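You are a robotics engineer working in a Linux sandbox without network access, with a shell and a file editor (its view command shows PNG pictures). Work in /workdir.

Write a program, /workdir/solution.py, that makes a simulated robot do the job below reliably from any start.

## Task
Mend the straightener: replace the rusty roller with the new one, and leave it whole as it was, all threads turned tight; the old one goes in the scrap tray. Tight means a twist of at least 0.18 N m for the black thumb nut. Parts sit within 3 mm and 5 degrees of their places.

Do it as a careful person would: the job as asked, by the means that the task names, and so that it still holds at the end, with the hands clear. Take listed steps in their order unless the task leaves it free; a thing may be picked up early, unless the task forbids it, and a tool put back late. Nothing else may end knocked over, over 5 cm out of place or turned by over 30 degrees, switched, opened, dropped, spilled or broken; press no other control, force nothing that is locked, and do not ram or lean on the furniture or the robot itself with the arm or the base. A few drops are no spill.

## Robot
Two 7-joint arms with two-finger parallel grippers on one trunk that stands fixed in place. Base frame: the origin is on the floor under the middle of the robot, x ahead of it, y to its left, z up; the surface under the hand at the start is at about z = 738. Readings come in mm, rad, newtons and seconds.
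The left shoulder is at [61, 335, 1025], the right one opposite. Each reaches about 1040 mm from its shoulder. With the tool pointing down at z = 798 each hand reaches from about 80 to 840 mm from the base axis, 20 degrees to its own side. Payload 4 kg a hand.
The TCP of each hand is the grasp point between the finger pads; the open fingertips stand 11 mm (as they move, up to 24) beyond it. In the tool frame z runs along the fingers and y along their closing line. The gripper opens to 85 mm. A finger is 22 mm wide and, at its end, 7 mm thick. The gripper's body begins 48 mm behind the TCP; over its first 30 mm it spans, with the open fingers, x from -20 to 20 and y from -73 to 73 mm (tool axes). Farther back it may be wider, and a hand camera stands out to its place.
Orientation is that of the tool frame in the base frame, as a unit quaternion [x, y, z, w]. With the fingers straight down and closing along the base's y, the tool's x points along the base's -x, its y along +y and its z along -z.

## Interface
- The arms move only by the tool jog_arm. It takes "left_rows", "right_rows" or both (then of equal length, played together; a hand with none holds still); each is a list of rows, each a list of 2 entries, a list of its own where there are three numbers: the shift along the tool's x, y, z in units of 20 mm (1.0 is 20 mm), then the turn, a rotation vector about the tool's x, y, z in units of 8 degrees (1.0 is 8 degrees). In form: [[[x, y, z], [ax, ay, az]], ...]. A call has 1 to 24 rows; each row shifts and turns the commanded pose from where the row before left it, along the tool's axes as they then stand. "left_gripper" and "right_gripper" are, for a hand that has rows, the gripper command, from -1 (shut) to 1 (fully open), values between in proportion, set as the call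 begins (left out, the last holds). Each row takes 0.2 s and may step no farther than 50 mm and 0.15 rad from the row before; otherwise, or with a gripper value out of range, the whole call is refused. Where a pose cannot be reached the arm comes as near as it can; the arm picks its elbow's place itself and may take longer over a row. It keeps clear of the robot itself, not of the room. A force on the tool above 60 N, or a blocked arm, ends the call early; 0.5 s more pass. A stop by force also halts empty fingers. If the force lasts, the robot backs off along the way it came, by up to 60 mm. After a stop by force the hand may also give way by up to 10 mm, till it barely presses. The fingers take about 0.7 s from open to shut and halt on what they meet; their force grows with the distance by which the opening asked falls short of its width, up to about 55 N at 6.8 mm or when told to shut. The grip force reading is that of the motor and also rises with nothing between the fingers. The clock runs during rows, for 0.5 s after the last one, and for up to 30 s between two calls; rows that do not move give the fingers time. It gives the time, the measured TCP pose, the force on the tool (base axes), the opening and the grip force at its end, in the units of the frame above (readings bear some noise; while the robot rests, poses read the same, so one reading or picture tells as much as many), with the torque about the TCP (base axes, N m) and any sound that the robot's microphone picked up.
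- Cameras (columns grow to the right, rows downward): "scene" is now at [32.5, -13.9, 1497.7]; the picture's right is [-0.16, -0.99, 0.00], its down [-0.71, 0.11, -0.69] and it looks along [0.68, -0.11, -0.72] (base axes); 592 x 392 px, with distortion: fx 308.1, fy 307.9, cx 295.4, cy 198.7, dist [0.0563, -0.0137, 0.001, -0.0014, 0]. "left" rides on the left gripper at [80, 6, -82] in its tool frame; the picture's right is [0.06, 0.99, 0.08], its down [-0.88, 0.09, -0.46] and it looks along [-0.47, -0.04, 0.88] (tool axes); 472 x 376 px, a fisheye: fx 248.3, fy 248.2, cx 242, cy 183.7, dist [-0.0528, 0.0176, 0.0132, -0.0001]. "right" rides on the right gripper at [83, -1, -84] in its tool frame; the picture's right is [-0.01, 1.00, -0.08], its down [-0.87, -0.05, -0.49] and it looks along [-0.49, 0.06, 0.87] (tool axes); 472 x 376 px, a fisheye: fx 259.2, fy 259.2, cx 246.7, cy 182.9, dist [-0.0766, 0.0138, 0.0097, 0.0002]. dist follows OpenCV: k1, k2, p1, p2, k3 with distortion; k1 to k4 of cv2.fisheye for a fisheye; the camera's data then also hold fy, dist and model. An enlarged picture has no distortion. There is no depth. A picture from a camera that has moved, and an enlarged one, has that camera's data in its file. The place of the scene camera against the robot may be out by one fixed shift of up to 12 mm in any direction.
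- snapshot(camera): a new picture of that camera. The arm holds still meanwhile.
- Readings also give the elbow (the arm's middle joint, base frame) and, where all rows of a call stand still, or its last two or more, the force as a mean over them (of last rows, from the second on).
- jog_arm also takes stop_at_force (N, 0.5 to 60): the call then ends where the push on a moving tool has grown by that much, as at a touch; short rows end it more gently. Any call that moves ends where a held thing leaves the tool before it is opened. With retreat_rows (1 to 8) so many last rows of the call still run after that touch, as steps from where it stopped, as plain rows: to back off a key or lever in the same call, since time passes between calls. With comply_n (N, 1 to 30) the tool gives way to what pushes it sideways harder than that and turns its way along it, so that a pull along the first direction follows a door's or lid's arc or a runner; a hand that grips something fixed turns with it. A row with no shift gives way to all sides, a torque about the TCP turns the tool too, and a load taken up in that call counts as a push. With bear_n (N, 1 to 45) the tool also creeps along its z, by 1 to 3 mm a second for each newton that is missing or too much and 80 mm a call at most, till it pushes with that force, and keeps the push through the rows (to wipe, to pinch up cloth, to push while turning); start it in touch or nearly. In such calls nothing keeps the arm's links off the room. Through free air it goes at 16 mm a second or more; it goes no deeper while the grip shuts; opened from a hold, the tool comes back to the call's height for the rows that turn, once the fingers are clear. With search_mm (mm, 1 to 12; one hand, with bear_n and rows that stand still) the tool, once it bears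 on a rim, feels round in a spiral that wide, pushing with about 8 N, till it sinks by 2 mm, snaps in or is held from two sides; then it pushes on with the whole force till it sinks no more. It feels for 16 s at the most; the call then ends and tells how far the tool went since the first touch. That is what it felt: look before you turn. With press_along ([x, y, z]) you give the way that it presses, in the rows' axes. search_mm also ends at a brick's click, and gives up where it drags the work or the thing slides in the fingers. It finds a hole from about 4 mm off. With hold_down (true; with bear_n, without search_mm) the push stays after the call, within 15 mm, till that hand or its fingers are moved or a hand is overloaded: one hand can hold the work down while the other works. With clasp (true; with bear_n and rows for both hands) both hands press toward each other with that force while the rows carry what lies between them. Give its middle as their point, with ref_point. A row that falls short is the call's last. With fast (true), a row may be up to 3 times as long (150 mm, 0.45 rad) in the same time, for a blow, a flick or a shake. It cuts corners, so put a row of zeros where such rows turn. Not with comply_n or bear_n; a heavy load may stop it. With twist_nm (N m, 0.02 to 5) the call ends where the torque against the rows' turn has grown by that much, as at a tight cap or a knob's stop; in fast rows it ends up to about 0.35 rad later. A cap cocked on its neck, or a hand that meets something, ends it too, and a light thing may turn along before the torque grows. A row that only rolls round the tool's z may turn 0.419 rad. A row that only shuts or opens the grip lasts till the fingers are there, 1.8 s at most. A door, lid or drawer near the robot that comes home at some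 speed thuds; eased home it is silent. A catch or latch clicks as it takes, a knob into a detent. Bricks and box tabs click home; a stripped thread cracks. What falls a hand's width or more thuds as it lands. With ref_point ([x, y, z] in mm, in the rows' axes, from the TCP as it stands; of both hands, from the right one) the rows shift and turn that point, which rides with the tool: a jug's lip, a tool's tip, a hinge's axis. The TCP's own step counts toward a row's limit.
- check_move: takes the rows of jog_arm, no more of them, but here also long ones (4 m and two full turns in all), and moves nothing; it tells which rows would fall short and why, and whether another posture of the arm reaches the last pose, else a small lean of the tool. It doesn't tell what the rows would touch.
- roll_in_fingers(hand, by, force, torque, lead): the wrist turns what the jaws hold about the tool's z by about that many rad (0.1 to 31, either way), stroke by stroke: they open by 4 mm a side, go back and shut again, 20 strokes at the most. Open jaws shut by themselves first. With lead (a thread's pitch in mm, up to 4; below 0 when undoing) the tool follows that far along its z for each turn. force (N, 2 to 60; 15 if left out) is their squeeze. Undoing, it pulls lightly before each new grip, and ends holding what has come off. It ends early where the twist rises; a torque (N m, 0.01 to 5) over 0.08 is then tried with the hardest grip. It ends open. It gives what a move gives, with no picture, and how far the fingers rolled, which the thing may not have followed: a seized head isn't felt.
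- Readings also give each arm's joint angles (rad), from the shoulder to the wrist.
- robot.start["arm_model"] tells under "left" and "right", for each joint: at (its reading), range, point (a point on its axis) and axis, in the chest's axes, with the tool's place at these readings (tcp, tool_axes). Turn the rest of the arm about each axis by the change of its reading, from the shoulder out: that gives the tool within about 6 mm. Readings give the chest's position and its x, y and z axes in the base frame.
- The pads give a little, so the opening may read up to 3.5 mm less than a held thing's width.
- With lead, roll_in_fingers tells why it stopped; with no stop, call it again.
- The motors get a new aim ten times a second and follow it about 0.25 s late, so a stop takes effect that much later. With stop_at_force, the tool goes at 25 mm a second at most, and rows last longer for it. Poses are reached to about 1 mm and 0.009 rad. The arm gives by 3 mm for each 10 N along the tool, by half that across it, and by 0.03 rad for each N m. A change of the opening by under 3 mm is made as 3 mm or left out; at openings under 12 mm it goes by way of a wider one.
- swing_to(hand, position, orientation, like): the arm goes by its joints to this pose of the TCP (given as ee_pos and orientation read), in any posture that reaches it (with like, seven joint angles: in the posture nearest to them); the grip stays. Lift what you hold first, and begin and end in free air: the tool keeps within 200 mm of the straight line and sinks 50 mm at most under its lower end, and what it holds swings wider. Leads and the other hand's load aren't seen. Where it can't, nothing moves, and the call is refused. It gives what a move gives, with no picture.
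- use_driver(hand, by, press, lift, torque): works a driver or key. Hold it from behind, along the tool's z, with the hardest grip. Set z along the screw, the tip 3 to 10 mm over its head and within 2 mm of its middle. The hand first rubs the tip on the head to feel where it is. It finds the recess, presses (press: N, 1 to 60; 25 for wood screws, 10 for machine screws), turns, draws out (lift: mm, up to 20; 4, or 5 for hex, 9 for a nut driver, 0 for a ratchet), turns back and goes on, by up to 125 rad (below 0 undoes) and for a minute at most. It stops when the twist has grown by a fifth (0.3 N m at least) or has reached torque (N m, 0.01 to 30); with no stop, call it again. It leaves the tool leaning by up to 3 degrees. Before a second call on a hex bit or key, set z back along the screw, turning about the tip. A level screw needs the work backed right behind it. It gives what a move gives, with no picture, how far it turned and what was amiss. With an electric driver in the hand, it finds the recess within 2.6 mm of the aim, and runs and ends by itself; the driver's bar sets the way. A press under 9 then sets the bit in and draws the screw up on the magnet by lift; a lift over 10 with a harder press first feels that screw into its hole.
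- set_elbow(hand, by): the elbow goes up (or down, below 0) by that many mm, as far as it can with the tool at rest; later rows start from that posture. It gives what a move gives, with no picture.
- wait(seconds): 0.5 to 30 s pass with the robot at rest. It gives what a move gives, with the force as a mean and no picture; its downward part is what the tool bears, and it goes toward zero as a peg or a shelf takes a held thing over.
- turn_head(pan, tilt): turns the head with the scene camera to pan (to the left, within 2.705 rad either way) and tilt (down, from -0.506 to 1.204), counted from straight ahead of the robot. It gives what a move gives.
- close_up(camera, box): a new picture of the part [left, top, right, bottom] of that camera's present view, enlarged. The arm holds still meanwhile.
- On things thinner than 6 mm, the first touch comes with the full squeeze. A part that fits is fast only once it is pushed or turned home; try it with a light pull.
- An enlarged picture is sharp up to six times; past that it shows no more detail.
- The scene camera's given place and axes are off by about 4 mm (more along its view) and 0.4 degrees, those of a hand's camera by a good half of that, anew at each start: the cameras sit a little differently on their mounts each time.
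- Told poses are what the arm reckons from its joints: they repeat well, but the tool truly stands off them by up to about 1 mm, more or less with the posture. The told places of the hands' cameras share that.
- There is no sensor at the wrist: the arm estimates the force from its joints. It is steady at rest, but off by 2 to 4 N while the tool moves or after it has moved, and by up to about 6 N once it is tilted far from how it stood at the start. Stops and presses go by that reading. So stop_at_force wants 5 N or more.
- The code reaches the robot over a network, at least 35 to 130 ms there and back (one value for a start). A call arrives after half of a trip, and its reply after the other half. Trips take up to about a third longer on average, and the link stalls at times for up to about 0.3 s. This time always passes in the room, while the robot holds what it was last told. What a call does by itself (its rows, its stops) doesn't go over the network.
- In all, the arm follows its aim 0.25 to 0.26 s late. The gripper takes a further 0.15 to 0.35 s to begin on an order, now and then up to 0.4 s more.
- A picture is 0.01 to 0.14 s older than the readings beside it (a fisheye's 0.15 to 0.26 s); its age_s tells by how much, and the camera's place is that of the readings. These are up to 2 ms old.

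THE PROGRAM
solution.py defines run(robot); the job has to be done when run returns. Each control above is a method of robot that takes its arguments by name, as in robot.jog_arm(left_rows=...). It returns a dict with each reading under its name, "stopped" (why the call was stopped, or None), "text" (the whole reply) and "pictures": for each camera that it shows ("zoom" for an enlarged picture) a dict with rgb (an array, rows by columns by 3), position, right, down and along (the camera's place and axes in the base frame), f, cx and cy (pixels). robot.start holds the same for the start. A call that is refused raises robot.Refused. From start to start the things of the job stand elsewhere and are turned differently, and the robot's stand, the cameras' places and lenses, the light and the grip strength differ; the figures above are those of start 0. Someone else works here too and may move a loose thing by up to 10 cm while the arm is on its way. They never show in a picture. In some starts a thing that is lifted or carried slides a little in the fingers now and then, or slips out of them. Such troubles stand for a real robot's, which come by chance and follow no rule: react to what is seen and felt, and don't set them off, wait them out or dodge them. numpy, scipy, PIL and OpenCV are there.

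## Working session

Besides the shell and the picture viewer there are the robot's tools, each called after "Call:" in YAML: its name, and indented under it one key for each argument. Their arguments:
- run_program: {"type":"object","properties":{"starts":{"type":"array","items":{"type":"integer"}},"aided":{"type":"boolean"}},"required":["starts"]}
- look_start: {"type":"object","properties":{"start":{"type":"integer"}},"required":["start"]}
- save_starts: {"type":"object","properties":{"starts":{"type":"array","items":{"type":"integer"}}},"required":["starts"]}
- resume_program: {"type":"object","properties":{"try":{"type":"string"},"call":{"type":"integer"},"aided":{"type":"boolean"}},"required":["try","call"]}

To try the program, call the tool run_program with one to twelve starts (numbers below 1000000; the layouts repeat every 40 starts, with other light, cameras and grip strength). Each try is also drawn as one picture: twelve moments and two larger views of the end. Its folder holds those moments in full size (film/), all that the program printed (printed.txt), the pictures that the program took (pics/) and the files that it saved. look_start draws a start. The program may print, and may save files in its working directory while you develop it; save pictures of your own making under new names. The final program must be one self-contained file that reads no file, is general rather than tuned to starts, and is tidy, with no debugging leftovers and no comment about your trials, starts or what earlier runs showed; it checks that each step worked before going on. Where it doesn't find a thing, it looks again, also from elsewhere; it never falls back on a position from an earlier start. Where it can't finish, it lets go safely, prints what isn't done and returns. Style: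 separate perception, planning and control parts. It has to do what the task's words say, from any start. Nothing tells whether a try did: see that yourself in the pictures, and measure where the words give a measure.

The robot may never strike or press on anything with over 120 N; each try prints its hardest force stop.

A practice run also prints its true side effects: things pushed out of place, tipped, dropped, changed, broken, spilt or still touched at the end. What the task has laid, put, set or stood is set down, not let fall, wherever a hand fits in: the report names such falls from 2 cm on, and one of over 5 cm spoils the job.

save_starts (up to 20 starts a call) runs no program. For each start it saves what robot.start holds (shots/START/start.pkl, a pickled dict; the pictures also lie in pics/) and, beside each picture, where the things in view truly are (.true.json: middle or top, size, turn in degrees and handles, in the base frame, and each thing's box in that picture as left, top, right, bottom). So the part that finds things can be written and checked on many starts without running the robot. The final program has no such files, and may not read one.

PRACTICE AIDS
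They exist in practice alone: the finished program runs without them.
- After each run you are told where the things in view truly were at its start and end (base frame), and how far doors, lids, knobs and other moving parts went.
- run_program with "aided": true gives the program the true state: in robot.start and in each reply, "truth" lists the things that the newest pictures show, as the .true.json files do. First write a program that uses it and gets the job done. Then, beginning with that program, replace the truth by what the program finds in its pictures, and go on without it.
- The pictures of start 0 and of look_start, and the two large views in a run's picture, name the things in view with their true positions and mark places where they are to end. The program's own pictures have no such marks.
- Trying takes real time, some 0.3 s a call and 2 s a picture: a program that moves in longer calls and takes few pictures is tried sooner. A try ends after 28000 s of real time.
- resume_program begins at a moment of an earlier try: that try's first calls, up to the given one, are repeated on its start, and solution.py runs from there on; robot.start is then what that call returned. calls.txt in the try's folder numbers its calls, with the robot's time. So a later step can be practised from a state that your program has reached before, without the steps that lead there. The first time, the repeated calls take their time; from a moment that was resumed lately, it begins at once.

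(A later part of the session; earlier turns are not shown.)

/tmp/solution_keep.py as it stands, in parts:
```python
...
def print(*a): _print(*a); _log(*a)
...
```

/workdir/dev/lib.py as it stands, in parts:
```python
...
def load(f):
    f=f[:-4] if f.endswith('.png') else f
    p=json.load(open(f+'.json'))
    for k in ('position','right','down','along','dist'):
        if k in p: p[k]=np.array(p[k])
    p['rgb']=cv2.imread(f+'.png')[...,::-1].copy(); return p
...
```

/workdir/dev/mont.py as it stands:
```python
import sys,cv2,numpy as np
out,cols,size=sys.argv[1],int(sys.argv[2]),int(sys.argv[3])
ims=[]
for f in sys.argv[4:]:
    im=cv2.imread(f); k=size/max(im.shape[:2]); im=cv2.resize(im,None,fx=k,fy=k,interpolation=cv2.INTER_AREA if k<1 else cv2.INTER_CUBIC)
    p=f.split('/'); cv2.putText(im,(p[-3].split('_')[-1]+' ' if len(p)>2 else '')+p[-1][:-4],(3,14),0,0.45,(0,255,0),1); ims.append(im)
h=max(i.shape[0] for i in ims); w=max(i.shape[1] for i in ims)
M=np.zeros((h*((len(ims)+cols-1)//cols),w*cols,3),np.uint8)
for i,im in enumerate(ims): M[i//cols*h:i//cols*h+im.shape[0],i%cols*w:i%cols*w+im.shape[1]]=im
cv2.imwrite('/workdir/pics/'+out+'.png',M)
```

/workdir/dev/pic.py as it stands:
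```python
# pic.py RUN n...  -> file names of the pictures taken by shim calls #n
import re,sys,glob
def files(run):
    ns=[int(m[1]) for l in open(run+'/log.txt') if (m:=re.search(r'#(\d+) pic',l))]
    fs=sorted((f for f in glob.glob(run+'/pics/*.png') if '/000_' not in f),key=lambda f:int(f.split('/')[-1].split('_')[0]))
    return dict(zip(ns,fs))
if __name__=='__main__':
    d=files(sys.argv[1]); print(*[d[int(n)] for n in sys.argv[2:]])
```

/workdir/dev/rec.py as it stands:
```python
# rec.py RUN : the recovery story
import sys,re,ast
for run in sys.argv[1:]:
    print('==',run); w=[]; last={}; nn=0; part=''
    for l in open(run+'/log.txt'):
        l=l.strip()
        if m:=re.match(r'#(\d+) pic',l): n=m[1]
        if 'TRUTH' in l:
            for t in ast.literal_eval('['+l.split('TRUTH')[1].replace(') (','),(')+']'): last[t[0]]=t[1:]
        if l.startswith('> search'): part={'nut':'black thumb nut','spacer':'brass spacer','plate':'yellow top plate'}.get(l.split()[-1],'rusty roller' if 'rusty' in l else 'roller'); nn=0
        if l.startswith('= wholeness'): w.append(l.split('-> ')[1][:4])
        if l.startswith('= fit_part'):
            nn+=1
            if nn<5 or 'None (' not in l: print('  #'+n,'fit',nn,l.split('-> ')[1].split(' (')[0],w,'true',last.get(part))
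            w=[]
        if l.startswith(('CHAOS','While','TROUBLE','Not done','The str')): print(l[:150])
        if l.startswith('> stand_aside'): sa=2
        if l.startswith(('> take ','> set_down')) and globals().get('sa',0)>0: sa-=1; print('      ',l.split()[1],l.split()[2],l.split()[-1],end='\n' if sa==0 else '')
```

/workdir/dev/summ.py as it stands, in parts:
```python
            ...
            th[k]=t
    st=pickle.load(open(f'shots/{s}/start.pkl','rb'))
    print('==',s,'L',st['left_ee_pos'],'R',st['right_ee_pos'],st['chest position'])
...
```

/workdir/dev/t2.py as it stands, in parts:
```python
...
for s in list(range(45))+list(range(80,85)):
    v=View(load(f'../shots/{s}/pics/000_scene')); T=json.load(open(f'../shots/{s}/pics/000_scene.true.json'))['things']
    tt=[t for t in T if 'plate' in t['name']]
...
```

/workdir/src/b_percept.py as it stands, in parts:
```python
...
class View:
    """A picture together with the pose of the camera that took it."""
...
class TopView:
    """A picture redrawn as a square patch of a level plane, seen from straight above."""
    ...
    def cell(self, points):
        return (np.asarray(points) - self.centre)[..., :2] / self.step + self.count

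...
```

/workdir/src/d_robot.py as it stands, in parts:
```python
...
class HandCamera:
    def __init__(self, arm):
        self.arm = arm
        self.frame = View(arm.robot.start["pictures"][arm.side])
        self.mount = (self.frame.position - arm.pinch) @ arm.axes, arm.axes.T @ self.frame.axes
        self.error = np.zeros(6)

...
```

```bash
cd /workdir && dev/py dev/rec.py runs/025_start16 | tail -32 | cut -c1-200; grep -n "met something" -B12 runs/025_start16/log.txt | head -30 | cut -c1-230; ls runs/025_start16 runs/025_start16/film
```

```text
== runs/025_start16
  #32 fit 1 [1.00,P([ 772.58 -355.79  732.16],None)] [] true ((632.0, -272.0, 771.0), -93.0, 0)
CHAOS drop second thumb nut at 0.04 [ 609. -301.  848.]
While trying to take the second thumb nut off: dropped
  #135 fit 1 [0.38,P([ 453.24 -291.33  744.36],None,tilt 90 to -10)] ['0.38', '0.42'] true ((462.0, -293.0, 744.0), -99.0, 90)
       take right S(-10,-20)       set_down right S(-60,43)
  #161 fit 1 [0.50,P([ 477.54 -138.83  732.16],None)] ['0.51', '0.50'] true ((477.0, -139.0, 741.0), -105.0, 0)
CHAOS drop top plate at 0.33 [ 579. -249.  849.]
While trying to take the top plate off: dropped
  #191 fit 1 [1.00,P([ 540.31 -245.6   732.16],86.26)] [] true ((621.0, -216.0, 795.0), -93.0, 0)
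CHAOS drop new roller at 0.08 [ 761. -340.  848.]
While trying to put the new roller on: dropped
  #257 fit 1 [1.00,P([ 761.03 -339.73  732.16],None)] [] true ((632.0, -272.0, 771.0), -93.0, 0)
While trying to put the new roller on: the fingers met something on the way down
  #277 fit 1 [1.00,P([ 760.4  -340.28  732.16],None)] [] true ((632.0, -272.0, 771.0), -93.0, 0)
While trying to put the new roller on: the fingers met something on the way down
  #297 fit 1 [1.00,P([ 761.22 -339.89  732.16],None)] [] true ((632.0, -272.0, 771.0), -93.0, 0)
While trying to put the new roller on: the fingers met something on the way down
  #317 fit 1 [1.00,P([ 760.67 -339.77  732.16],None)] [] true ((632.0, -272.0, 771.0), -93.0, 0)
While trying to put the new roller on: the fingers met something on the way down
  #338 fit 1 [1.00,P([ 761.17 -339.72  732.16],None)] [] true ((632.0, -272.0, 771.0), -93.0, 0)
While trying to put the new roller on: the fingers met something on the way down
  #358 fit 1 [1.00,P([ 760.33 -340.34  732.16],None)] [] true ((632.0, -272.0, 771.0), -93.0, 0)
While trying to put the new roller on: the fingers met something on the way down
  #378 fit 1 [1.00,P([ 761.39 -339.74  732.16],None)] [] true ((632.0, -272.0, 771.0), -93.0, 0)
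While trying to put the new roller on: the fingers met something on the way down
Not done: put the new roller on; put the spacer on; put the top plate on; screw the first thumb nut tight; screw the second thumb nut tight
483-       = find_rings view roller [761.03, -339.73, 746.87] 17 -> [[760.74, -340.2, 746.87]] (0.1s)
484-      = find_part view roller [761.03, -339.73, 732.16] 17 -> [P([ 760.74 -340.2   732.16],None)] (0.1s)
485-     = inspect  -> P([ 760.74 -340.2   732.16],None) (0.1s)
486-    = confirm  -> True (0.1s)
487-   > level_stances right new roller [P([ 760.74 -340.2   732.16],None),P([ 637.87 -161.96  763.54],None)] [0,3,6,9,12,16,20,25,30]
488-   = level_stances  -> [S(-1,0),S(76,0)] (0.3s)
489-  = make_ready  -> [S(-1,0),S(76,0)] (0.7s)
490-  > take right new roller P([ 760.74 -340.2   732.16],None) S(-1,0)
491-   #261 451s mv [ 760.7 -340.2  847.9] S(-1,0) e [-0.1 -0.3 -0.3] [0.1 0.1 0.1] F [-1.8  0.9  0.1] Tz 0.02 w 38.8  
492-   > reach_round right roller P([ 760.74 -340.2   732.16],None) S(-1,0)
493-    #262 452s mv [ 760.7 -340.2  770.9] S(-1,0) e [0.1 0.  0.9] [0.1 0.1 0.1] F [-2.1  0.7  1.4] Tz -0.07 w 38.8  [-0.1  1.2 -0.3  0.6  0.2  1.3 -0.1]
494-    #263 454s mv [ 760.7 -340.2  740.9] S(-1,0) e [-0.8  0.1 17.5] [0.2 0.1 0.1] F [-0.7  1.7  1.2] Tz -0.02 w 38.8 6 (right hand): the force on the tool changed by as much as  
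495:While trying to put the new roller on: the fingers met something on the way down
--
527-       = find_rings view roller [760.4, -340.28, 746.87] 17 -> [[761.03, -340.34, 746.87]] (0.1s)
528-      = find_part view roller [760.4, -340.28, 732.16] 17 -> [P([ 761.03 -340.34  732.16],None)] (0.1s)
529-     = inspect  -> P([ 761.03 -340.34  732.16],None) (0.1s)
530-    = confirm  -> True (0.1s)
531-   > level_stances right new roller [P([ 761.03 -340.34  732.16],None),P([ 637.87 -161.96  763.54],None)] [0,3,6,9,12,16,20,25,30]
532-   = level_stances  -> [S(-1,0),S(76,0)] (0.3s)
533-  = make_ready  -> [S(-1,0),S(76,0)] (0.7s)
534-  > take right new roller P([ 761.03 -340.34  732.16],None) S(-1,0)
535-   #281 479s mv [ 761.  -340.3  847.9] S(-1,0) e [-0.7 -0.4 -0.1] [-0.  -0.2 -0.3] F [-1.5  0.6  0.3] Tz -0.04 w 38.8  
536-   > reach_round right roller P([ 761.03 -340.34  732.16],None) S(-1,0)
537-    #282 481s mv [ 761.  -340.3  770.9] S(-1,0) e [-1.  -0.4 -1. ] [-0.1 -0.1 -0.2] F [0.2 1.8 0.9] Tz -0.14 w 38.8  [-0.1  1.2 -0.2  0.6  0.2  1.3 -0.1]
538-    #283 483s mv [ 761.  -340.3  740.9] S(-1,0) e [-0.6  0.4 17.8] [ 0.1 -0.  -0.4] F [-1.9  1.6  1.6] Tz -0.16 w 38.8 6 (right hand): the force on the tool changed by as much as  
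539:While trying to put the new roller on: the fingers met something on the way down
--
571-       = find_rings view roller [761.22, -339.89, 746.87] 17 -> [[760.99, -340.3, 746.87]] (0.1s)
572-      = find_part view roller [761.22, -339.89, 732.16] 17 -> [P([ 760.99 -340.3   732.16],None)] (0.1s)
runs/025_start16:
calls.txt
film
film.png
log.txt
pics
printed.txt
solution.py

runs/025_start16/film:
00_0s.png
01_21s.png
02_44s.png
03_83s.png
04_112s.png
05_145s.png
06_187s.png
07_235s.png
08_304s.png
09_420s.png
10_519s.png
11_628s.png
```

```bash
cd /workdir && dev/py dev/mont.py m16 3 420 runs/025_start16/film/09_420s.png runs/025_start16/film/10_519s.png runs/025_start16/film/11_628s.png $(dev/py dev/pic.py runs/025_start16 257 260 280); grep -n "CHAOS drop new" -B14 -A6 runs/025_start16/log.txt | cut -c1-200; grep TRUTH runs/025_start16/log.txt | tail -4 | cut -c1-400
```

```text
429-    #233 419s mv [ 772.2 -356.1  741.4] S(-2,3) e [-0.2 -1.3  1.8] [-0.1 -0.   0.1] F [-2.3 -1.6  3.1] Tz -0.02 w 38.4 8 (right hand): the force on the tool changed by as much as  
430-    #234 420s mv [ 772.3 -356.1  744.2] S(-2,3) e [-0.4 -0.1 -0.3] [-0.1 -0.  -0. ] F [-1.8 -1.4  1.7] Tz -0.1 w 38.8  [-0.1  1.2 -0.2  0.7  0.2  1.2 -0.1]
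431-   #235 421s jaws 0 w 28.8 58.6 F [-1.5  0.1  1.2] Tz -0.1 -0.1 
432-   > lift right new roller P([ 772.24 -355.55  732.16],None) True
433-    > seen_hold right
434-     #237 pic right [178, 182, 265, 269] 
435-      = find_rings view roller [772.24, -355.65, 746.87] 7 -> [[773.0, -356.24, 746.87]] (0.0s)
436-     = find_part view roller [772.24, -355.65, 732.16] 7 -> [P([ 773.   -356.24  732.16],None)] (0.0s)
437-    = seen_hold  -> Hold([ 0.15  0.55 12.19],None) (0.0s)
438-    #238 424s mv [ 772.1 -356.1  847.9] S(-2,3) e [-0.4 -0.1  0.2] [ 0.1 -0.1  0.1] F [-0.1  1.4 -1.2] Tz -0.01 w 28.8  [-0.1  1.1 -0.2  0.5  0.2  1.4 -0. ]
439-  > slip_on right S(76,3)
440-   > find_post right S(76,3)
441-    > carry_over right P([ 637.87 -161.96  763.54],None) S(76,3)
442-     #239 424s mv [ 760.7 -340.   848. ] S(4,3) e [-0.2 -0.   1. ] [-0.2  0.1 -0. ] F [-0.5  1.2  0.6] Tz -0.15 w 28.8  [-0.1  1.1 -0.2  0.6  0.2  1.4  0. ]
443:CHAOS drop new roller at 0.08 [ 761. -340.  848.]
444-   !! ['heard: thud']
445-     #240 426s jaws 35 w 36.0 0.0 F [-0.5  1.3  1.4] Tz -0.15 -0.1 
446-     #241 427s jaws 0 w 0.0 46.8 F [-0.4  1.3  1.5] Tz -0.1 -0.1 
447-While trying to put the new roller on: dropped
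448- > clear_hands 
449-  > give_up_hold right
  #17 pic right [125, 66, 330, 270] TRUTH ('brass spacer', (608.0, -188.0, 783.0), -93.0, 0)
    #82 pic right [187, 155, 266, 233] TRUTH ('black thumb nut', (410.0, -123.0, 741.0), -71.0, 0)
     #126 pic right [195, 76, 274, 154] TRUTH ('black thumb nut', (462.0, -293.0, 744.0), -99.0, 90)
     #152 pic right [196, 77, 275, 156] TRUTH ('black thumb nut', (477.0, -139.0, 741.0), -105.0, 0)
```

View /workdir/pics/m16.png

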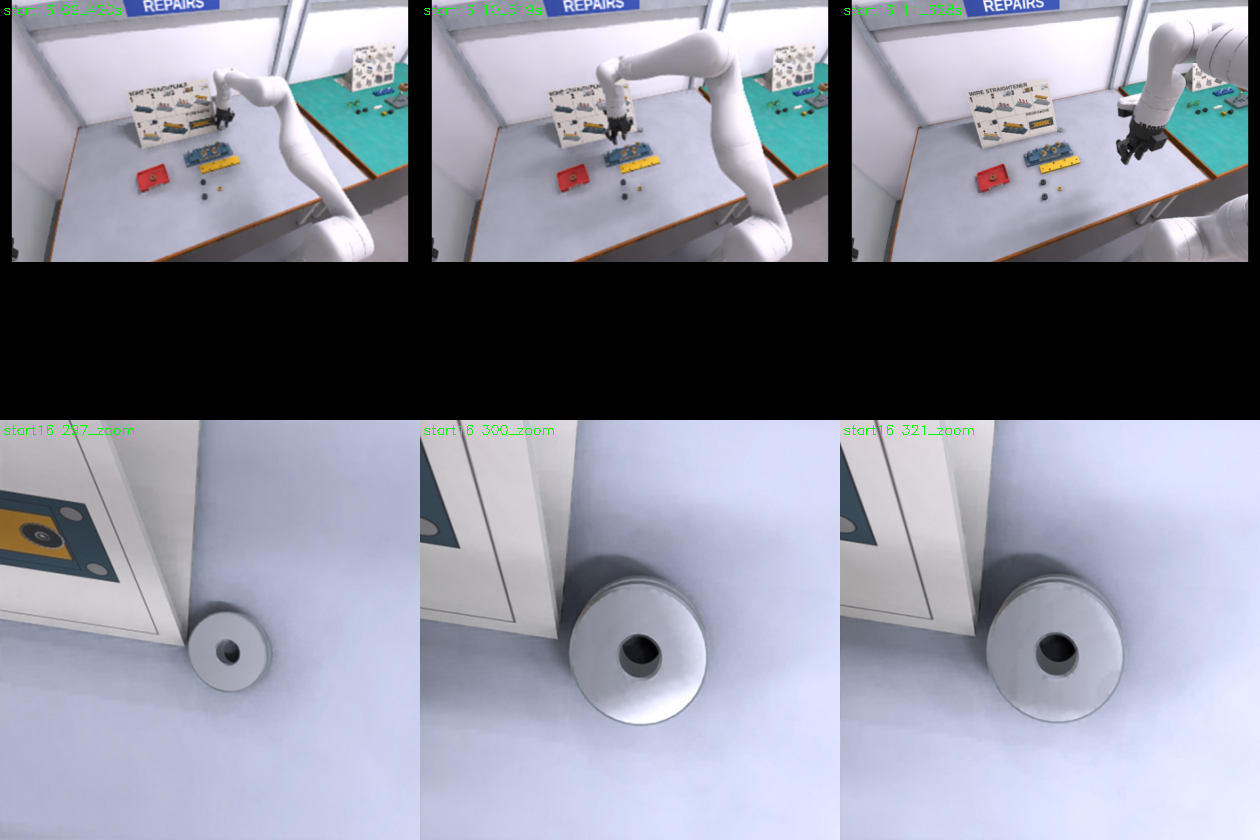

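```bash
cd /workdir && ls shots | wc -l; ls shots/16 shots/16/pics; python - <<'E'
import json
for t in json.load(open('shots/16/pics/000_scene.true.json')) if isinstance(json.load(open('shots/16/pics/000_scene.true.json')),list) else json.load(open('shots/16/pics/000_scene.true.json')).get('things',[]):
    print(str(t)[:260])
E
```

```text
50
shots/16:
pics
start.pkl

shots/16/pics:
000_left.json
000_left.png
000_left.true.json
000_right.json
000_right.png
000_right.true.json
000_scene.json
000_scene.png
000_scene.true.json
{'name': 'roller', 'centre': [772.0, -356.0, 739.0], 'size': [30.0, 30.0, 15.0], 'yaw': 38.0, 'tilt': 0, 'foot_top_z': [732.0, 747.0], 'box': [310, 187, 318, 195]}
{'name': 'roller', 'centre': [608.0, -188.0, 771.0], 'size': [30.0, 30.0, 15.0], 'yaw': -93.0, 'tilt': 0, 'foot_top_z': [763.0, 778.0], 'box': [282, 227, 291, 234]}
{'name': 'roller', 'centre': [605.0, -243.0, 771.0], 'size': [30.0, 30.0, 15.0], 'yaw': -93.0, 'tilt': 0, 'foot_top_z': [763.0, 778.0], 'box': [298, 222, 307, 230]}
{'name': 'brass spacer', 'centre': [605.0, -243.0, 783.0], 'size': [18.0, 18.0, 10.0], 'yaw': -93.0, 'tilt': 0, 'foot_top_z': [778.0, 789.0]}
{'name': 'yellow top plate', 'centre': [621.0, -216.0, 795.0], 'size': [193.0, 43.0, 11.0], 'yaw': -93.0, 'tilt': 0, 'foot_top_z': [790.0, 800.0], 'box': [262, 208, 324, 233]}
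{'name': 'black thumb nut', 'centre': [625.0, -131.0, 810.0], 'size': [25.0, 25.0, 18.0], 'yaw': -74.0, 'tilt': 0, 'foot_top_z': [801.0, 819.0], 'box': [263, 218, 271, 226]}
{'name': 'black thumb nut', 'centre': [617.0, -301.0, 811.0], 'size': [25.0, 25.0, 18.0], 'yaw': 34.0, 'tilt': 0, 'foot_top_z': [802.0, 819.0], 'box': [314, 205, 322, 212]}
{'name': 'scrap', 'top': [582.0, 59.0, 736.0], 'size': [119.0, 90.0], 'yaw': -86.0}
{'name': 'scrap tray', 'centre': [582.0, 59.0, 746.0], 'size': [125.0, 96.0, 28.0], 'yaw': -86.0, 'tilt': 0, 'foot_top_z': [732.0, 760.0], 'box': [189, 250, 236, 287]}
```

```bash
cd /workdir && cat src/a_head.py src/b_percept.py src/c_plan.py > /tmp/lib.py && cat > /tmp/lay.py <<'E'
import sys; sys.path.insert(0,'/tmp')
from lib import *
import json,pickle
tiles=[]
for s in range(40):
    st=pickle.load(open(f'shots/{s}/start.pkl','rb')); T=json.load(open(f'shots/{s}/pics/000_scene.true.json'))
    T=T if isinstance(T,list) else T['things']
    tray=[t for t in T if t['name']=='scrap tray']; pl=[t for t in T if 'plate' in t['name']][0]
    rs=[t for t in T if t['name']=='roller' and t['centre'][2]<pl['centre'][2]-45]
    z=tray[0]['foot_top_z'][0] if tray else pl['centre'][2]-64
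    v=View(st['pictures']['scene']); top=TopView(v,np.array([640,-100,z]),450,finest=2)
    im=top.rgb.astype(np.uint8).copy()
    for r in rs:
        c=top.cell(np.array(r['centre'])).astype(int); cv2.circle(im,tuple(map(int,c)),int(100/top.step),(255,0,255),1)
    im=np.ascontiguousarray(im.transpose(1,0,2)[::-1,::-1]); im=cv2.resize(im,(200,200),interpolation=cv2.INTER_AREA); cv2.putText(im,str(s),(3,195),0,0.5,(0,255,0),1); tiles.append(im)
M=np.vstack([np.hstack(tiles[i*8:i*8+8]) for i in range(5)]); cv2.imwrite('pics/lay.png',M[...,::-1])
E
python /tmp/lay.py
```

```text
(no output)
```

View /workdir/pics/lay.png

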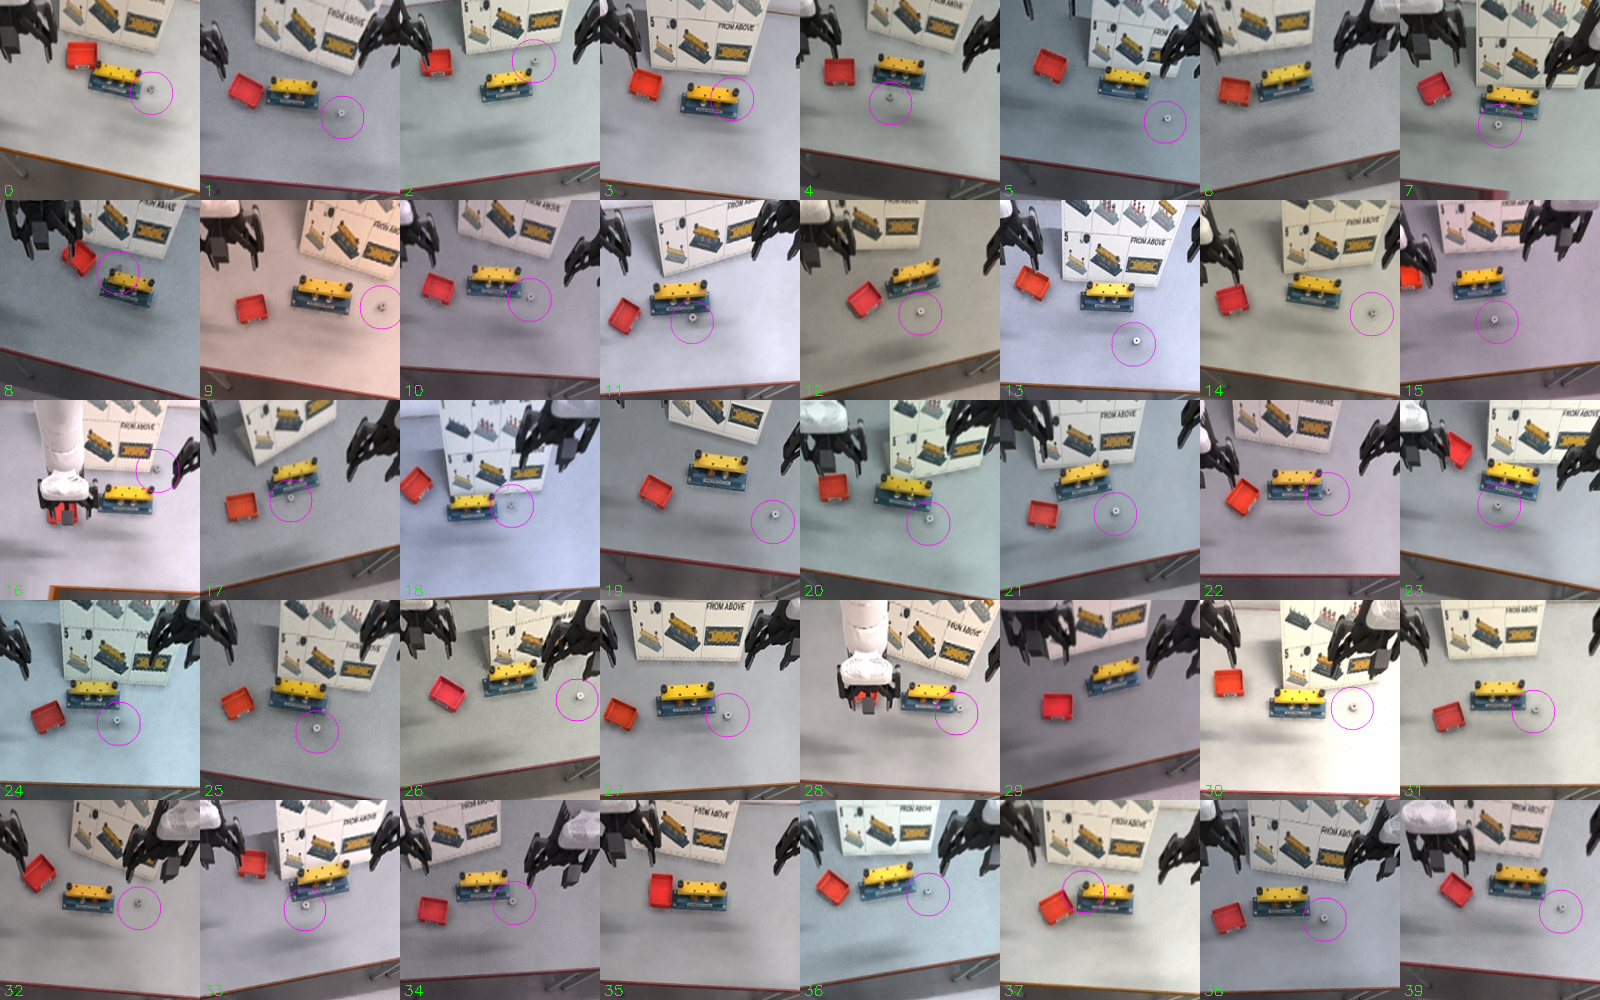

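```bash
cd /workdir; python - <<'E'
import json
n=0
for s in range(40):
    for c in ('scene','left','right'):
        T=json.load(open(f'shots/{s}/pics/000_{c}.true.json')); T=T if isinstance(T,list) else T['things']
        L=[t for t in T if not any(k in t['name'] for k in ('roller','spacer','plate','nut','scrap'))]
        if L and n<6: print(s,c,[str(t)[:200] for t in L]); n+=1
E
for r in $(ls -d runs/0[12]*_start{2,3,6,8,16,18,29,35,37} 2>/dev/null); do [ -f $r/log.txt ] && echo $r $(grep -m1 -A4 "> take .* new roller" $r/log.txt | sed -n '1p;5p' | cut -c1-150); done | tail -24
```

```text
5 scene ["{'name': 'leaflet', 'centre': [844.0, -248.0, 863.0], 'size': [393.0, 180.0, 248.0], 'yaw': -98.0, 'tilt': 0, 'foot_top_z': [739.0, 987.0], 'box': [262, 126, 359, 196]}"]
5 left ["{'name': 'leaflet', 'centre': [844.0, -248.0, 863.0], 'size': [393.0, 180.0, 248.0], 'yaw': -98.0, 'tilt': 0, 'foot_top_z': [739.0, 987.0], 'box': [20, 206, 210, 354]}"]
5 right ["{'name': 'leaflet', 'centre': [844.0, -248.0, 863.0], 'size': [393.0, 180.0, 248.0], 'yaw': -98.0, 'tilt': 0, 'foot_top_z': [739.0, 987.0], 'box': [164, 259, 362, 360]}"]
18 scene ["{'name': 'leaflet', 'centre': [759.0, -80.0, 875.0], 'size': [406.0, 186.0, 256.0], 'yaw': -85.0, 'tilt': 0, 'foot_top_z': [747.0, 1004.0], 'box': [288, 125, 408, 214]}"]
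18 left ["{'name': 'leaflet', 'centre': [759.0, -80.0, 875.0], 'size': [406.0, 186.0, 256.0], 'yaw': -85.0, 'tilt': 0, 'foot_top_z': [747.0, 1004.0], 'box': [-15, 209, 186, 386]}"]
18 right ["{'name': 'leaflet', 'centre': [759.0, -80.0, 875.0], 'size': [406.0, 186.0, 256.0], 'yaw': -85.0, 'tilt': 0, 'foot_top_z': [747.0, 1004.0], 'box': [160, 197, 378, 336]}"]
runs/017_start16 > take right new roller P([ 772.33 -355.99 731.98],None) S(-2,3) #183 342s mv [ 772.3 -356. 741.3] S(-2,3) e [ 0.2 -0.9 2.6] [0.3 0.1 0.1] F [-1.2 -1.3 3.4] Tz 0.02 w 38.4 8 (right hand): the force on the to
runs/017_start6 > take right new roller P([766.23 -28.53 744.59],None) S(23,12) #298 600s mv [766.2 -28.5 756. ] S(23,12) e [-1.4 0.5 -0.7] [-0.1 -0.2 0.1] F [1.1 0.4 2.3] Tz -0.07 w 39.2
runs/017_start8 > take right new roller P([ 765.08 -177.99 746.37],None) S(12,3) #215 395s mv [ 765.1 -178. 755.1] S(12,3) e [ 0.6 -0.5 0.7] [ 0. -0. 0.1] F [ 0.9 -1.2 -0.1] Tz 0.05 w 37.3
runs/019_start8
runs/020_start18
runs/021_start18 > take right new roller P([ 613.49 -153.46 745.27],None) S(18,0) #190 386s mv [ 610.6 -154.4 753.3] S(18,0) e [-0.2 0.7 1.3] [-0.2 0.1 -0. ] F [-0.1 1.2 1.9] Tz -0.01 w 37.2
runs/022_start29 > take right new roller P([ 779.02 -190.4 742.23],None) S(11,6) #194 394s mv [ 779. -190.4 751.8] S(11,6) e [ 0.5 0. -0.4] [-0.1 -0.1 -0.2] F [-0.5 0. 2.8] Tz 0.18 w 38.0
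runs/022_start35 > take right new roller P([ 678.13 -125.07 737.37],None) S(-2,0) #213 421s mv [ 678.1 -125.1 746.4] S(-2,0) e [ 0.2 -0.3 0. ] [-0.2 -0.1 0.1] F [0.3 2. 0. ] Tz 0.12 w 38.7
runs/022_start37 > take right new roller P([681.09 -22.74 747.42],None) S(-4,0) #219 408s mv [681.1 -22.7 756.9] S(-4,0) e [0.8 0.5 1.2] [ 0.1 -0. 0.2] F [-0.7 0.2 -2.1] Tz 0.08 w 39.5
runs/023_start2 > take right new roller P([ 814.73 -248.32 732.25],None) S(6,9) #276 514s mv [ 814.7 -248.3 742.1] S(6,9) e [-1.3 -0.1 -0.7] [-0.3 -0.3 0.2] F [-0.4 1.4 1. ] Tz 0.04 w 37.1
runs/023_start3 > take right new roller P([ 645.92 -241.77 730.66],None) S(-6,0) #310 560s mv [ 645.9 -241.8 740.3] S(-6,0) e [-0.3 0.4 -0.1] [-0. -0.1 -0. ] F [ 1.4 -0.3 2.8] Tz 0.02 w 40.0
runs/023_start6 > take right new roller P([765.9 -28.5 744.79],None) S(23,12) #579 1050s mv [765.9 -28.5 756.2] S(23,12) e [-1.1 0.6 -0.6] [-0.1 0. 0. ] F [1.1 1.5 1.1] Tz 0.08 w 40.0
runs/023_start8
runs/024_start2 > take right new roller P([ 814.16 -248.87 732.3 ],None) S(6,9) #400 694s mv [ 814.2 -248.9 742.1] S(6,9) e [-1. 0.1 -1. ] [-0. 0.1 -0.3] F [-0.7 -0.4 0.4] Tz 0.19 w 38.7
runs/024_start3 > take right new roller P([ 645.53 -241.69 730.63],None) S(-6,0) #368 663s mv [ 645.5 -241.7 740.2] S(-6,0) e [-0.7 -0.3 -0.4] [-0.1 -0.2 0.2] F [ 0.3 -0.2 0.6] Tz -0.02 w 40.0
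runs/024_start6 > take right new roller P([765.87 -28.72 744.89],None) S(23,12) #352 685s mv [765.9 -28.7 756.3] S(23,12) e [-0.1 0.4 -0.9] [ 0.1 -0. 0.3] F [0.8 0.3 1.9] Tz -0.12 w 40.0
runs/024_start8 > take right new roller P([ 765.17 -177.84 746.71],None) S(12,3) #417 777s mv [ 765.2 -177.8 755.4] S(12,3) e [ 0.3 -0. 1.3] [-0.2 0.1 -0.1] F [ 0.8 -0.5 0.6] Tz -0.08 w 38.9
runs/025_start16 > take right new roller P([ 772.25 -356.08 732.16],None) S(-2,3) #233 419s mv [ 772.2 -356.1 741.4] S(-2,3) e [-0.2 -1.3 1.8] [-0.1 -0. 0.1] F [-2.3 -1.6 3.1] Tz -0.02 w 38.4 8 (right hand): the force on th
runs/025_start18 > take right new roller P([ 613.76 -153.61 745.34],None) S(18,0) #294 535s mv [ 610.9 -154.5 753.4] S(18,0) e [-0.5 -0.9 0.2] [ 0.2 0. -0.1] F [-0.8 0. 1.9] Tz 0.17 w 37.2
```

```bash
cd /workdir && for r in runs/0{1,2}*_start*; do [ -f $r/printed.txt ] && grep -h -E "slipped|slid in|not in the fingers" $r/printed.txt | sort -u | sed "s|^|$(basename $r) |" ; done | cut -c1-150 | grep -v "not in the fingers" | tail -50
```

```text
015_start1     raise Trouble(f"the {seen.part.name} slid in the fingers")
015_start1 <run_path>.Trouble: the first thumb nut slid in the fingers
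015_start1 While trying to screw the first thumb nut tight: the first thumb nut slid in the fingers
016_start3 While trying to screw the second thumb nut tight: the second thumb nut slid in the fingers
017_start12 While trying to screw the second thumb nut tight: the second thumb nut slid in the fingers
021_start19 While trying to put the spacer on: the spacer slid in the fingers
021_start21 While trying to put the spacer on: the spacer slid in the fingers
022_start23 While trying to put the new roller on: the new roller slid in the fingers
022_start34 While trying to screw the first thumb nut tight: the first thumb nut slid in the fingers
022_start36 While trying to put the top plate on: the top plate slid in the fingers
025_start21 While trying to screw the second thumb nut tight: the second thumb nut slid in the fingers
```

```bash
cd /workdir && dev/py dev/rec.py runs/025_start22 runs/025_start23 | cut -c1-190 | grep -v -i "nut" | head -50; grep -n "> drag" -A12 runs/025_start22/log.txt | head -16 | cut -c1-200
```

```text
== runs/025_start22
  #31 fit 1 [1.00,P([ 668.78 -225.46  746.94],None)] [] true ((691.0, -133.0, 786.0), -90.0, 0)
  #217 fit 1 [0.39,P([ 558.53 -129.28  765.16],None,tilt 180 to -180)] ['0.39', '0.41'] true ((558.0, -129.0, 756.0), -10.0, 180)
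       take right S(67,-35)       set_down right S(-79,60)
  #243 fit 1 [0.35,P([462.06 -89.18 759.75],None,tilt 91 to -79)] ['0.35', '0.46'] true ((464.0, -98.0, 759.0), -169.0, 90)
       take right S(-79,-35)       set_down right S(-74,56)
  #269 fit 1 [0.44,P([461.53 -86.78 746.94],None)] ['0.46', '0.44'] true ((460.0, -87.0, 756.0), 178.0, 0)
CHAOS drop top plate at 0.55 [609. -76. 866.]
While trying to take the top plate off: dropped
  #299 fit 1 [1.00,P([607.67 -76.9  746.94],-89.57)] [] true ((607.0, -77.0, 752.0), -89.0, 0)
  #321 fit 1 [1.00,P([607.55 -76.91 746.94],-89.57)] [] true ((607.0, -77.0, 752.0), -89.0, 0)
  #343 fit 1 [1.00,P([607.45 -76.71 746.94],-89.58)] [] true ((607.0, -77.0, 752.0), -89.0, 0)
  #365 fit 1 [1.00,P([607.51 -76.95 746.94],-89.57)] [] true ((607.0, -77.0, 752.0), -89.0, 0)
  #387 fit 1 [1.00,P([607.54 -76.88 746.94],-89.56)] [] true ((607.0, -77.0, 752.0), -89.0, 0)
While trying to take the top plate off: the top plate does not stand up
  #411 fit 1 [1.00,P([607.71 -76.99 746.94],-89.6)] [] true ((607.0, -77.0, 752.0), -89.0, 0)
  #433 fit 1 [1.00,P([607.62 -76.79 746.94],-89.61)] [] true ((607.0, -77.0, 752.0), -89.0, 0)
  #455 fit 1 [1.00,P([607.73 -76.99 746.94],-89.61)] [] true ((607.0, -77.0, 752.0), -89.0, 0)
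  #477 fit 1 [1.00,P([607.5  -76.91 746.94],-89.6)] [] true ((607.0, -77.0, 752.0), -89.0, 0)
  #499 fit 1 [1.00,P([607.53 -76.86 746.94],-89.59)] [] true ((607.0, -77.0, 752.0), -89.0, 0)
While trying to take the top plate off: the top plate does not stand up
  #523 fit 1 [1.00,P([607.07 -76.49 746.94],-89.55)] [] true ((607.0, -77.0, 752.0), -89.0, 0)
  #545 fit 1 [1.00,P([606.91 -76.66 746.94],-89.56)] [] true ((607.0, -77.0, 752.0), -89.0, 0)
  #567 fit 1 [1.00,P([606.94 -76.68 746.94],-89.56)] [] true ((607.0, -77.0, 752.0), -89.0, 0)
  #589 fit 1 [1.00,P([606.96 -76.64 746.94],-89.54)] [] true ((607.0, -77.0, 752.0), -89.0, 0)
  #611 fit 1 [1.00,P([606.73 -76.52 746.94],-89.56)] [] true ((607.0, -77.0, 752.0), -89.0, 0)
While trying to take the top plate off: the top plate does not stand up
  #635 fit 1 [1.00,P([606.9  -77.2  746.94],-89.55)] [] true ((607.0, -77.0, 752.0), -89.0, 0)
  #657 fit 1 [1.00,P([606.88 -76.89 746.94],-89.56)] [] true ((607.0, -77.0, 752.0), -89.0, 0)
  #679 fit 1 [1.00,P([606.96 -76.84 746.94],-89.56)] [] true ((607.0, -77.0, 752.0), -89.0, 0)
  #701 fit 1 [1.00,P([606.91 -77.02 746.94],-89.57)] [] true ((607.0, -77.0, 752.0), -89.0, 0)
  #723 fit 1 [1.00,P([607.03 -76.84 746.94],-89.57)] [] true ((606.0, -77.0, 752.0), -89.0, 0)
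While trying to take the top plate off: the top plate does not stand up
  #747 fit 1 [1.00,P([606.82 -77.05 746.94],-89.56)] [] true ((606.0, -77.0, 752.0), -89.0, 0)
  #769 fit 1 [1.00,P([606.8  -76.82 746.94],-89.56)] [] true ((606.0, -77.0, 752.0), -89.0, 0)
  #791 fit 1 [1.00,P([606.68 -77.23 746.94],-89.56)] [] true ((606.0, -77.0, 752.0), -89.0, 0)
  #813 fit 1 [1.00,P([606.74 -77.02 746.94],-89.55)] [] true ((606.0, -77.0, 752.0), -89.0, 0)
  #835 fit 1 [1.00,P([606.75 -76.84 746.94],-89.57)] [] true ((606.0, -77.0, 752.0), -89.0, 0)
While trying to take the top plate off: the top plate does not stand up
  #859 fit 1 [1.00,P([607.13 -77.14 746.94],-89.57)] [] true ((606.0, -77.0, 752.0), -89.0, 0)
  #881 fit 1 [1.00,P([606.99 -77.06 746.94],-89.58)] [] true ((606.0, -77.0, 752.0), -89.0, 0)
  #903 fit 1 [1.00,P([606.82 -77.02 746.94],-89.58)] [] true ((606.0, -77.0, 752.0), -89.0, 0)
  #925 fit 1 [1.00,P([606.84 -77.19 746.94],-89.59)] [] true ((606.0, -77.0, 752.0), -89.0, 0)
  #947 fit 1 [1.00,P([606.98 -76.92 746.94],-89.57)] [] true ((606.0, -77.0, 752.0), -89.0, 0)
While trying to take the top plate off: the top plate does not stand up
  #972 fit 1 [1.00,P([606.2  -76.6  746.94],-89.56)] [] true ((606.0, -77.0, 752.0), -89.0, 0)
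  #994 fit 1 [1.00,P([606.07 -76.57 746.94],-89.53)] [] true ((606.0, -77.0, 752.0), -89.0, 0)
  #1016 fit 1 [1.00,P([606.27 -76.45 746.94],-89.54)] [] true ((606.0, -77.0, 752.0), -89.0, 0)
  #1038 fit 1 [1.00,P([606.05 -76.58 746.94],-89.53)] [] true ((606.0, -77.0, 752.0), -89.0, 0)
  #1060 fit 1 [1.00,P([605.97 -76.39 746.94],-89.55)] [] true ((606.0, -77.0, 752.0), -89.0, 0)
493:    > drag right [607.82, -76.56, 758.07] S(25,0) [-30.0, 0.0, 0.0]
494-     > touch right [607.82, -76.56, 758.07] S(25,0)
495-      #303 599s mv [607.8 -76.6 865.5] S(25,0) e [-1.  -0.7 -0.2] [-0.1 -0.1  0.1] F [0.1 0.5 0.2] Tz -0.23 w 0.0  
496-      #304 600s mv [607.8 -76.6 789.1] S(25,0) e [0.6 0.2 0.3] [-0.1 -0.1  0.1] F [-0.6 -1.1  0.4] Tz 0.08 w 0.0  [ 0.2  1.  -0.4  1.2  0.4  1.1 -0.3]
497-      #306 604s mv [608.  -76.5 739.1] S(25,0) e [ 0.3  0.  24.9] [-0.1 -0.1  0.1] F [-0.1 -1.1  1.7] Tz -0.05 w 0.0 4 (right hand): the force on the tool changed by as much as  
498-     = touch  -> 758.00 (0.0s)
499-     #307 605s mv [608.  -76.5 760. ] S(25,0) e [0.4 0.3 3.9] [-0.1  0.1  0.1] F [-0.4 -1.8  6.5] Tz -0.05 w 0.0  
500-     #308 609s mv [578.  -76.5 760. ] S(25,0) e [ 3.7 -0.5  3.8] [-0.2  0.3  0.2] F [ 3.4 -1.5  4. ] Tz -0.05 w 0.0  
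501-     #309 611s mv [578.  -76.5 865.5] S(25,0) e [ 0.4 -0.4 -1.1] [-0.1 -0.1  0.1] F [ 0.7 -2.   0. ] Tz -0.08 w 0.0  [ 0.2  0.8 -0.4  1.2  0.4  1.2 -0.3]
502-   > locate top plate right
503-    > inspect right plate P([676.55 -76.76 806.16],-90.37) 3
504-     #310 612s mv [641.4 -91.2 911.3] S(22,0) e [-0.3  0.3 -1.4] [ 0.1 -0.1  0.1] F [-0.5 -0.6  0.9] Tz -0.12 w 0.0  
505-     #312 pic right [137, 24, 348, 235] 
--
545:    > drag right [607.73, -76.29, 758.07] S(25,0) [-30.0, 0.0, 0.0]
546-     > touch right [607.73, -76.29, 758.07] S(25,0)
```

```bash
cd /workdir && cat runs/0{1,2}*_start*/printed.txt | grep "^While" | sed 's/^[^:]*: //' | sed 's/[0-9]\+/N/g' | cut -c1-90 | sort | uniq -c | sort -rn | head -24; for r in runs/0{1,2}*_start*; do [ -f $r/printed.txt ] && grep -h -E "left the|leaves|out of the" $r/printed.txt | sort -u | sed "s|^|$(basename $r) |" ; done | cut -c1-130
```

```text
    168 dropped
     45 stopped in row N (right hand): the held thing left the tool; the commanded pose is now the
     27 the fingers can't get at the spacer
     19 the second thumb nut is not in the fingers
     14 the first thumb nut is not in the fingers
     13 the fingers met something on the way down
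     11 the right hand did not get to its goal
     10 the top plate does not stand up
     10 the first thumb nut is not seen
      9 the top plate is not seen
      9 the spacer is not seen
      8 the spacer is not in the fingers
      8 the rusty roller is not seen
      8 the fingers find no room for the rusty roller
      7 the fingers can't get at the rusty roller
      6 the top plate is not in the fingers
      6 the left hand did not get to its goal
      6 the first thumb nut does not stand up
      6 the fingers can't get at the top plate
      6 the fingers can't get at the second thumb nut
      6 the fingers can't get at the first thumb nut
      5 the new roller is not seen
      4 the new roller is not in the fingers
      3 the top plate is not seen on its seat
016_start2     #300 544s mv [ 562.1 -141.7  844.7] S(98,0) e [-0.   0.2 -1.2] [ 0.  0. -0.] F [-0.6  1.1  0. ] Tz 0.01 w 0.3 3 (ri
016_start2    !! ['stopped in row 3 (right hand): the held thing left the tool; the commanded pose is now the measured one']
016_start2 While trying to put the top plate on: stopped in row 3 (right hand): the held thing left the tool; the commanded pose i
017_start10 While trying to take its spacer off: stopped in row 8 (right hand): the held thing left the tool; the commanded pose i
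017_start10 While trying to take the top plate off: stopped in row 4 (right hand): the held thing left the tool; the commanded pos
017_start11 While trying to put the new roller on: stopped in row 3 (right hand): the held thing left the tool; the commanded pose
017_start12 While trying to put the top plate on: stopped in row 3 (right hand): the held thing left the tool; the commanded pose 
017_start7 While trying to put the top plate on: stopped in row 3 (right hand): the held thing left the tool; the commanded pose i
017_start7 While trying to take the top plate off: stopped in row 7 (right hand): the held thing left the tool; the commanded pose
020_start20 While trying to take the top plate off: stopped in row 3 (right hand): the held thing left the tool; the commanded pos
020_start20 While trying to take the top plate off: stopped in row 4 (right hand): the held thing left the tool; the commanded pos
021_start20 While trying to take the first thumb nut off: stopped in row 8 (right hand): the held thing left the tool; the command
021_start20 While trying to take the second thumb nut off: stopped in row 14 (right hand): the held thing left the tool; the comma
021_start21 While trying to take its spacer off: stopped in row 1 (right hand): the held thing left the tool; the commanded pose i
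021_start21 While trying to take the top plate off: stopped in row 6 (right hand): the held thing left the tool; the commanded pos
021_start23 While trying to take the first thumb nut off: stopped in row 6 (right hand): the held thing left the tool; the command
021_start27 While trying to take the top plate off: stopped in row 4 (right hand): the held thing left the tool; the commanded pos
022_start32 While trying to screw the first thumb nut tight: stopped in row 12 (right hand): the held thing left the tool; the com
022_start34 While trying to put the top plate on: stopped in row 23 (right hand): the held thing left the tool; the commanded pose
022_start34 While trying to put the top plate on: stopped in row 3 (right hand): the held thing left the tool; the commanded pose 
022_start34 While trying to take the top plate off: stopped in row 6 (right hand): the held thing left the tool; the commanded pos
023_start0 While trying to take the first thumb nut off: stopped in row 9 (right hand): the held thing left the tool; the commande
023_start10 While trying to take the top plate off: stopped in row 1 (right hand): the held thing left the tool; the commanded pos
023_start2 While trying to screw the first thumb nut tight: stopped in row 11 (right hand): the held thing left the tool; the comm
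023_start4 While trying to put the new roller on: stopped in row 3 (right hand): the held thing left the tool; the commanded pose 
023_start4 While trying to put the rusty roller in the scrap tray: stopped in row 5 (right hand): the held thing left the tool; th
023_start5 While trying to take the first thumb nut off: stopped in row 14 (right hand): the held thing left the tool; the command
023_start7 While trying to put the new roller on: stopped in row 4 (right hand): the held thing left the tool; the commanded pose 
024_start0 While trying to put the new roller on: stopped in row 3 (right hand): the held thing left the tool; the commanded pose 
024_start0 While trying to put the rusty roller in the scrap tray: stopped in row 10 (right hand): the held thing left the tool; t
024_start0 While trying to take the first thumb nut off: stopped in row 5 (right hand): the held thing left the tool; the commande
024_start10 While trying to put the rusty roller in the scrap tray: stopped in row 3 (right hand): the held thing left the tool; t
024_start10 While trying to take the first thumb nut off: stopped in row 13 (right hand): the held thing left the tool; the comman
024_start10 While trying to take the first thumb nut off: stopped in row 5 (right hand): the held thing left the tool; the command
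024_start2 While trying to put the rusty roller in the scrap tray: stopped in row 13 (right hand): the held thing left the tool; t
024_start2 While trying to put the rusty roller in the scrap tray: stopped in row 4 (left hand): the held thing left the tool; the
024_start2 While trying to put the top plate on: stopped in row 3 (right hand): the held thing left the tool; the commanded pose i
024_start2 While trying to screw the second thumb nut tight: stopped in row 3 (right hand): the held thing left the tool; the comm
024_start5 While trying to put the rusty roller in the scrap tray: stopped in row 8 (left hand): the held thing left the tool; the
024_start5 While trying to screw the second thumb nut tight: stopped in row 10 (right hand): the held thing left the tool; the com
024_start5 While trying to screw the second thumb nut tight: stopped in row 8 (right hand): the held thing left the tool; the comm
024_start5 While trying to take the second thumb nut off: stopped in row 14 (right hand): the held thing left the tool; the comman
025_start12 While trying to screw the first thumb nut tight: stopped in row 4 (right hand): the held thing left the tool; the comm
025_start19 While trying to take the second thumb nut off: stopped in row 8 (right hand): the held thing left the tool; the comman
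025_start20 While trying to put the rusty roller in the scrap tray: stopped in row 3 (left hand): the held thing left the tool; th
025_start20 While trying to put the top plate on: stopped in row 3 (right hand): the held thing left the tool; the commanded pose 
025_start21 While trying to put the rusty roller in the scrap tray: stopped in row 3 (right hand): the held thing left the tool; t
025_start23 While trying to take the first thumb nut off: stopped in row 3 (right hand): the held thing left the tool; the command
```

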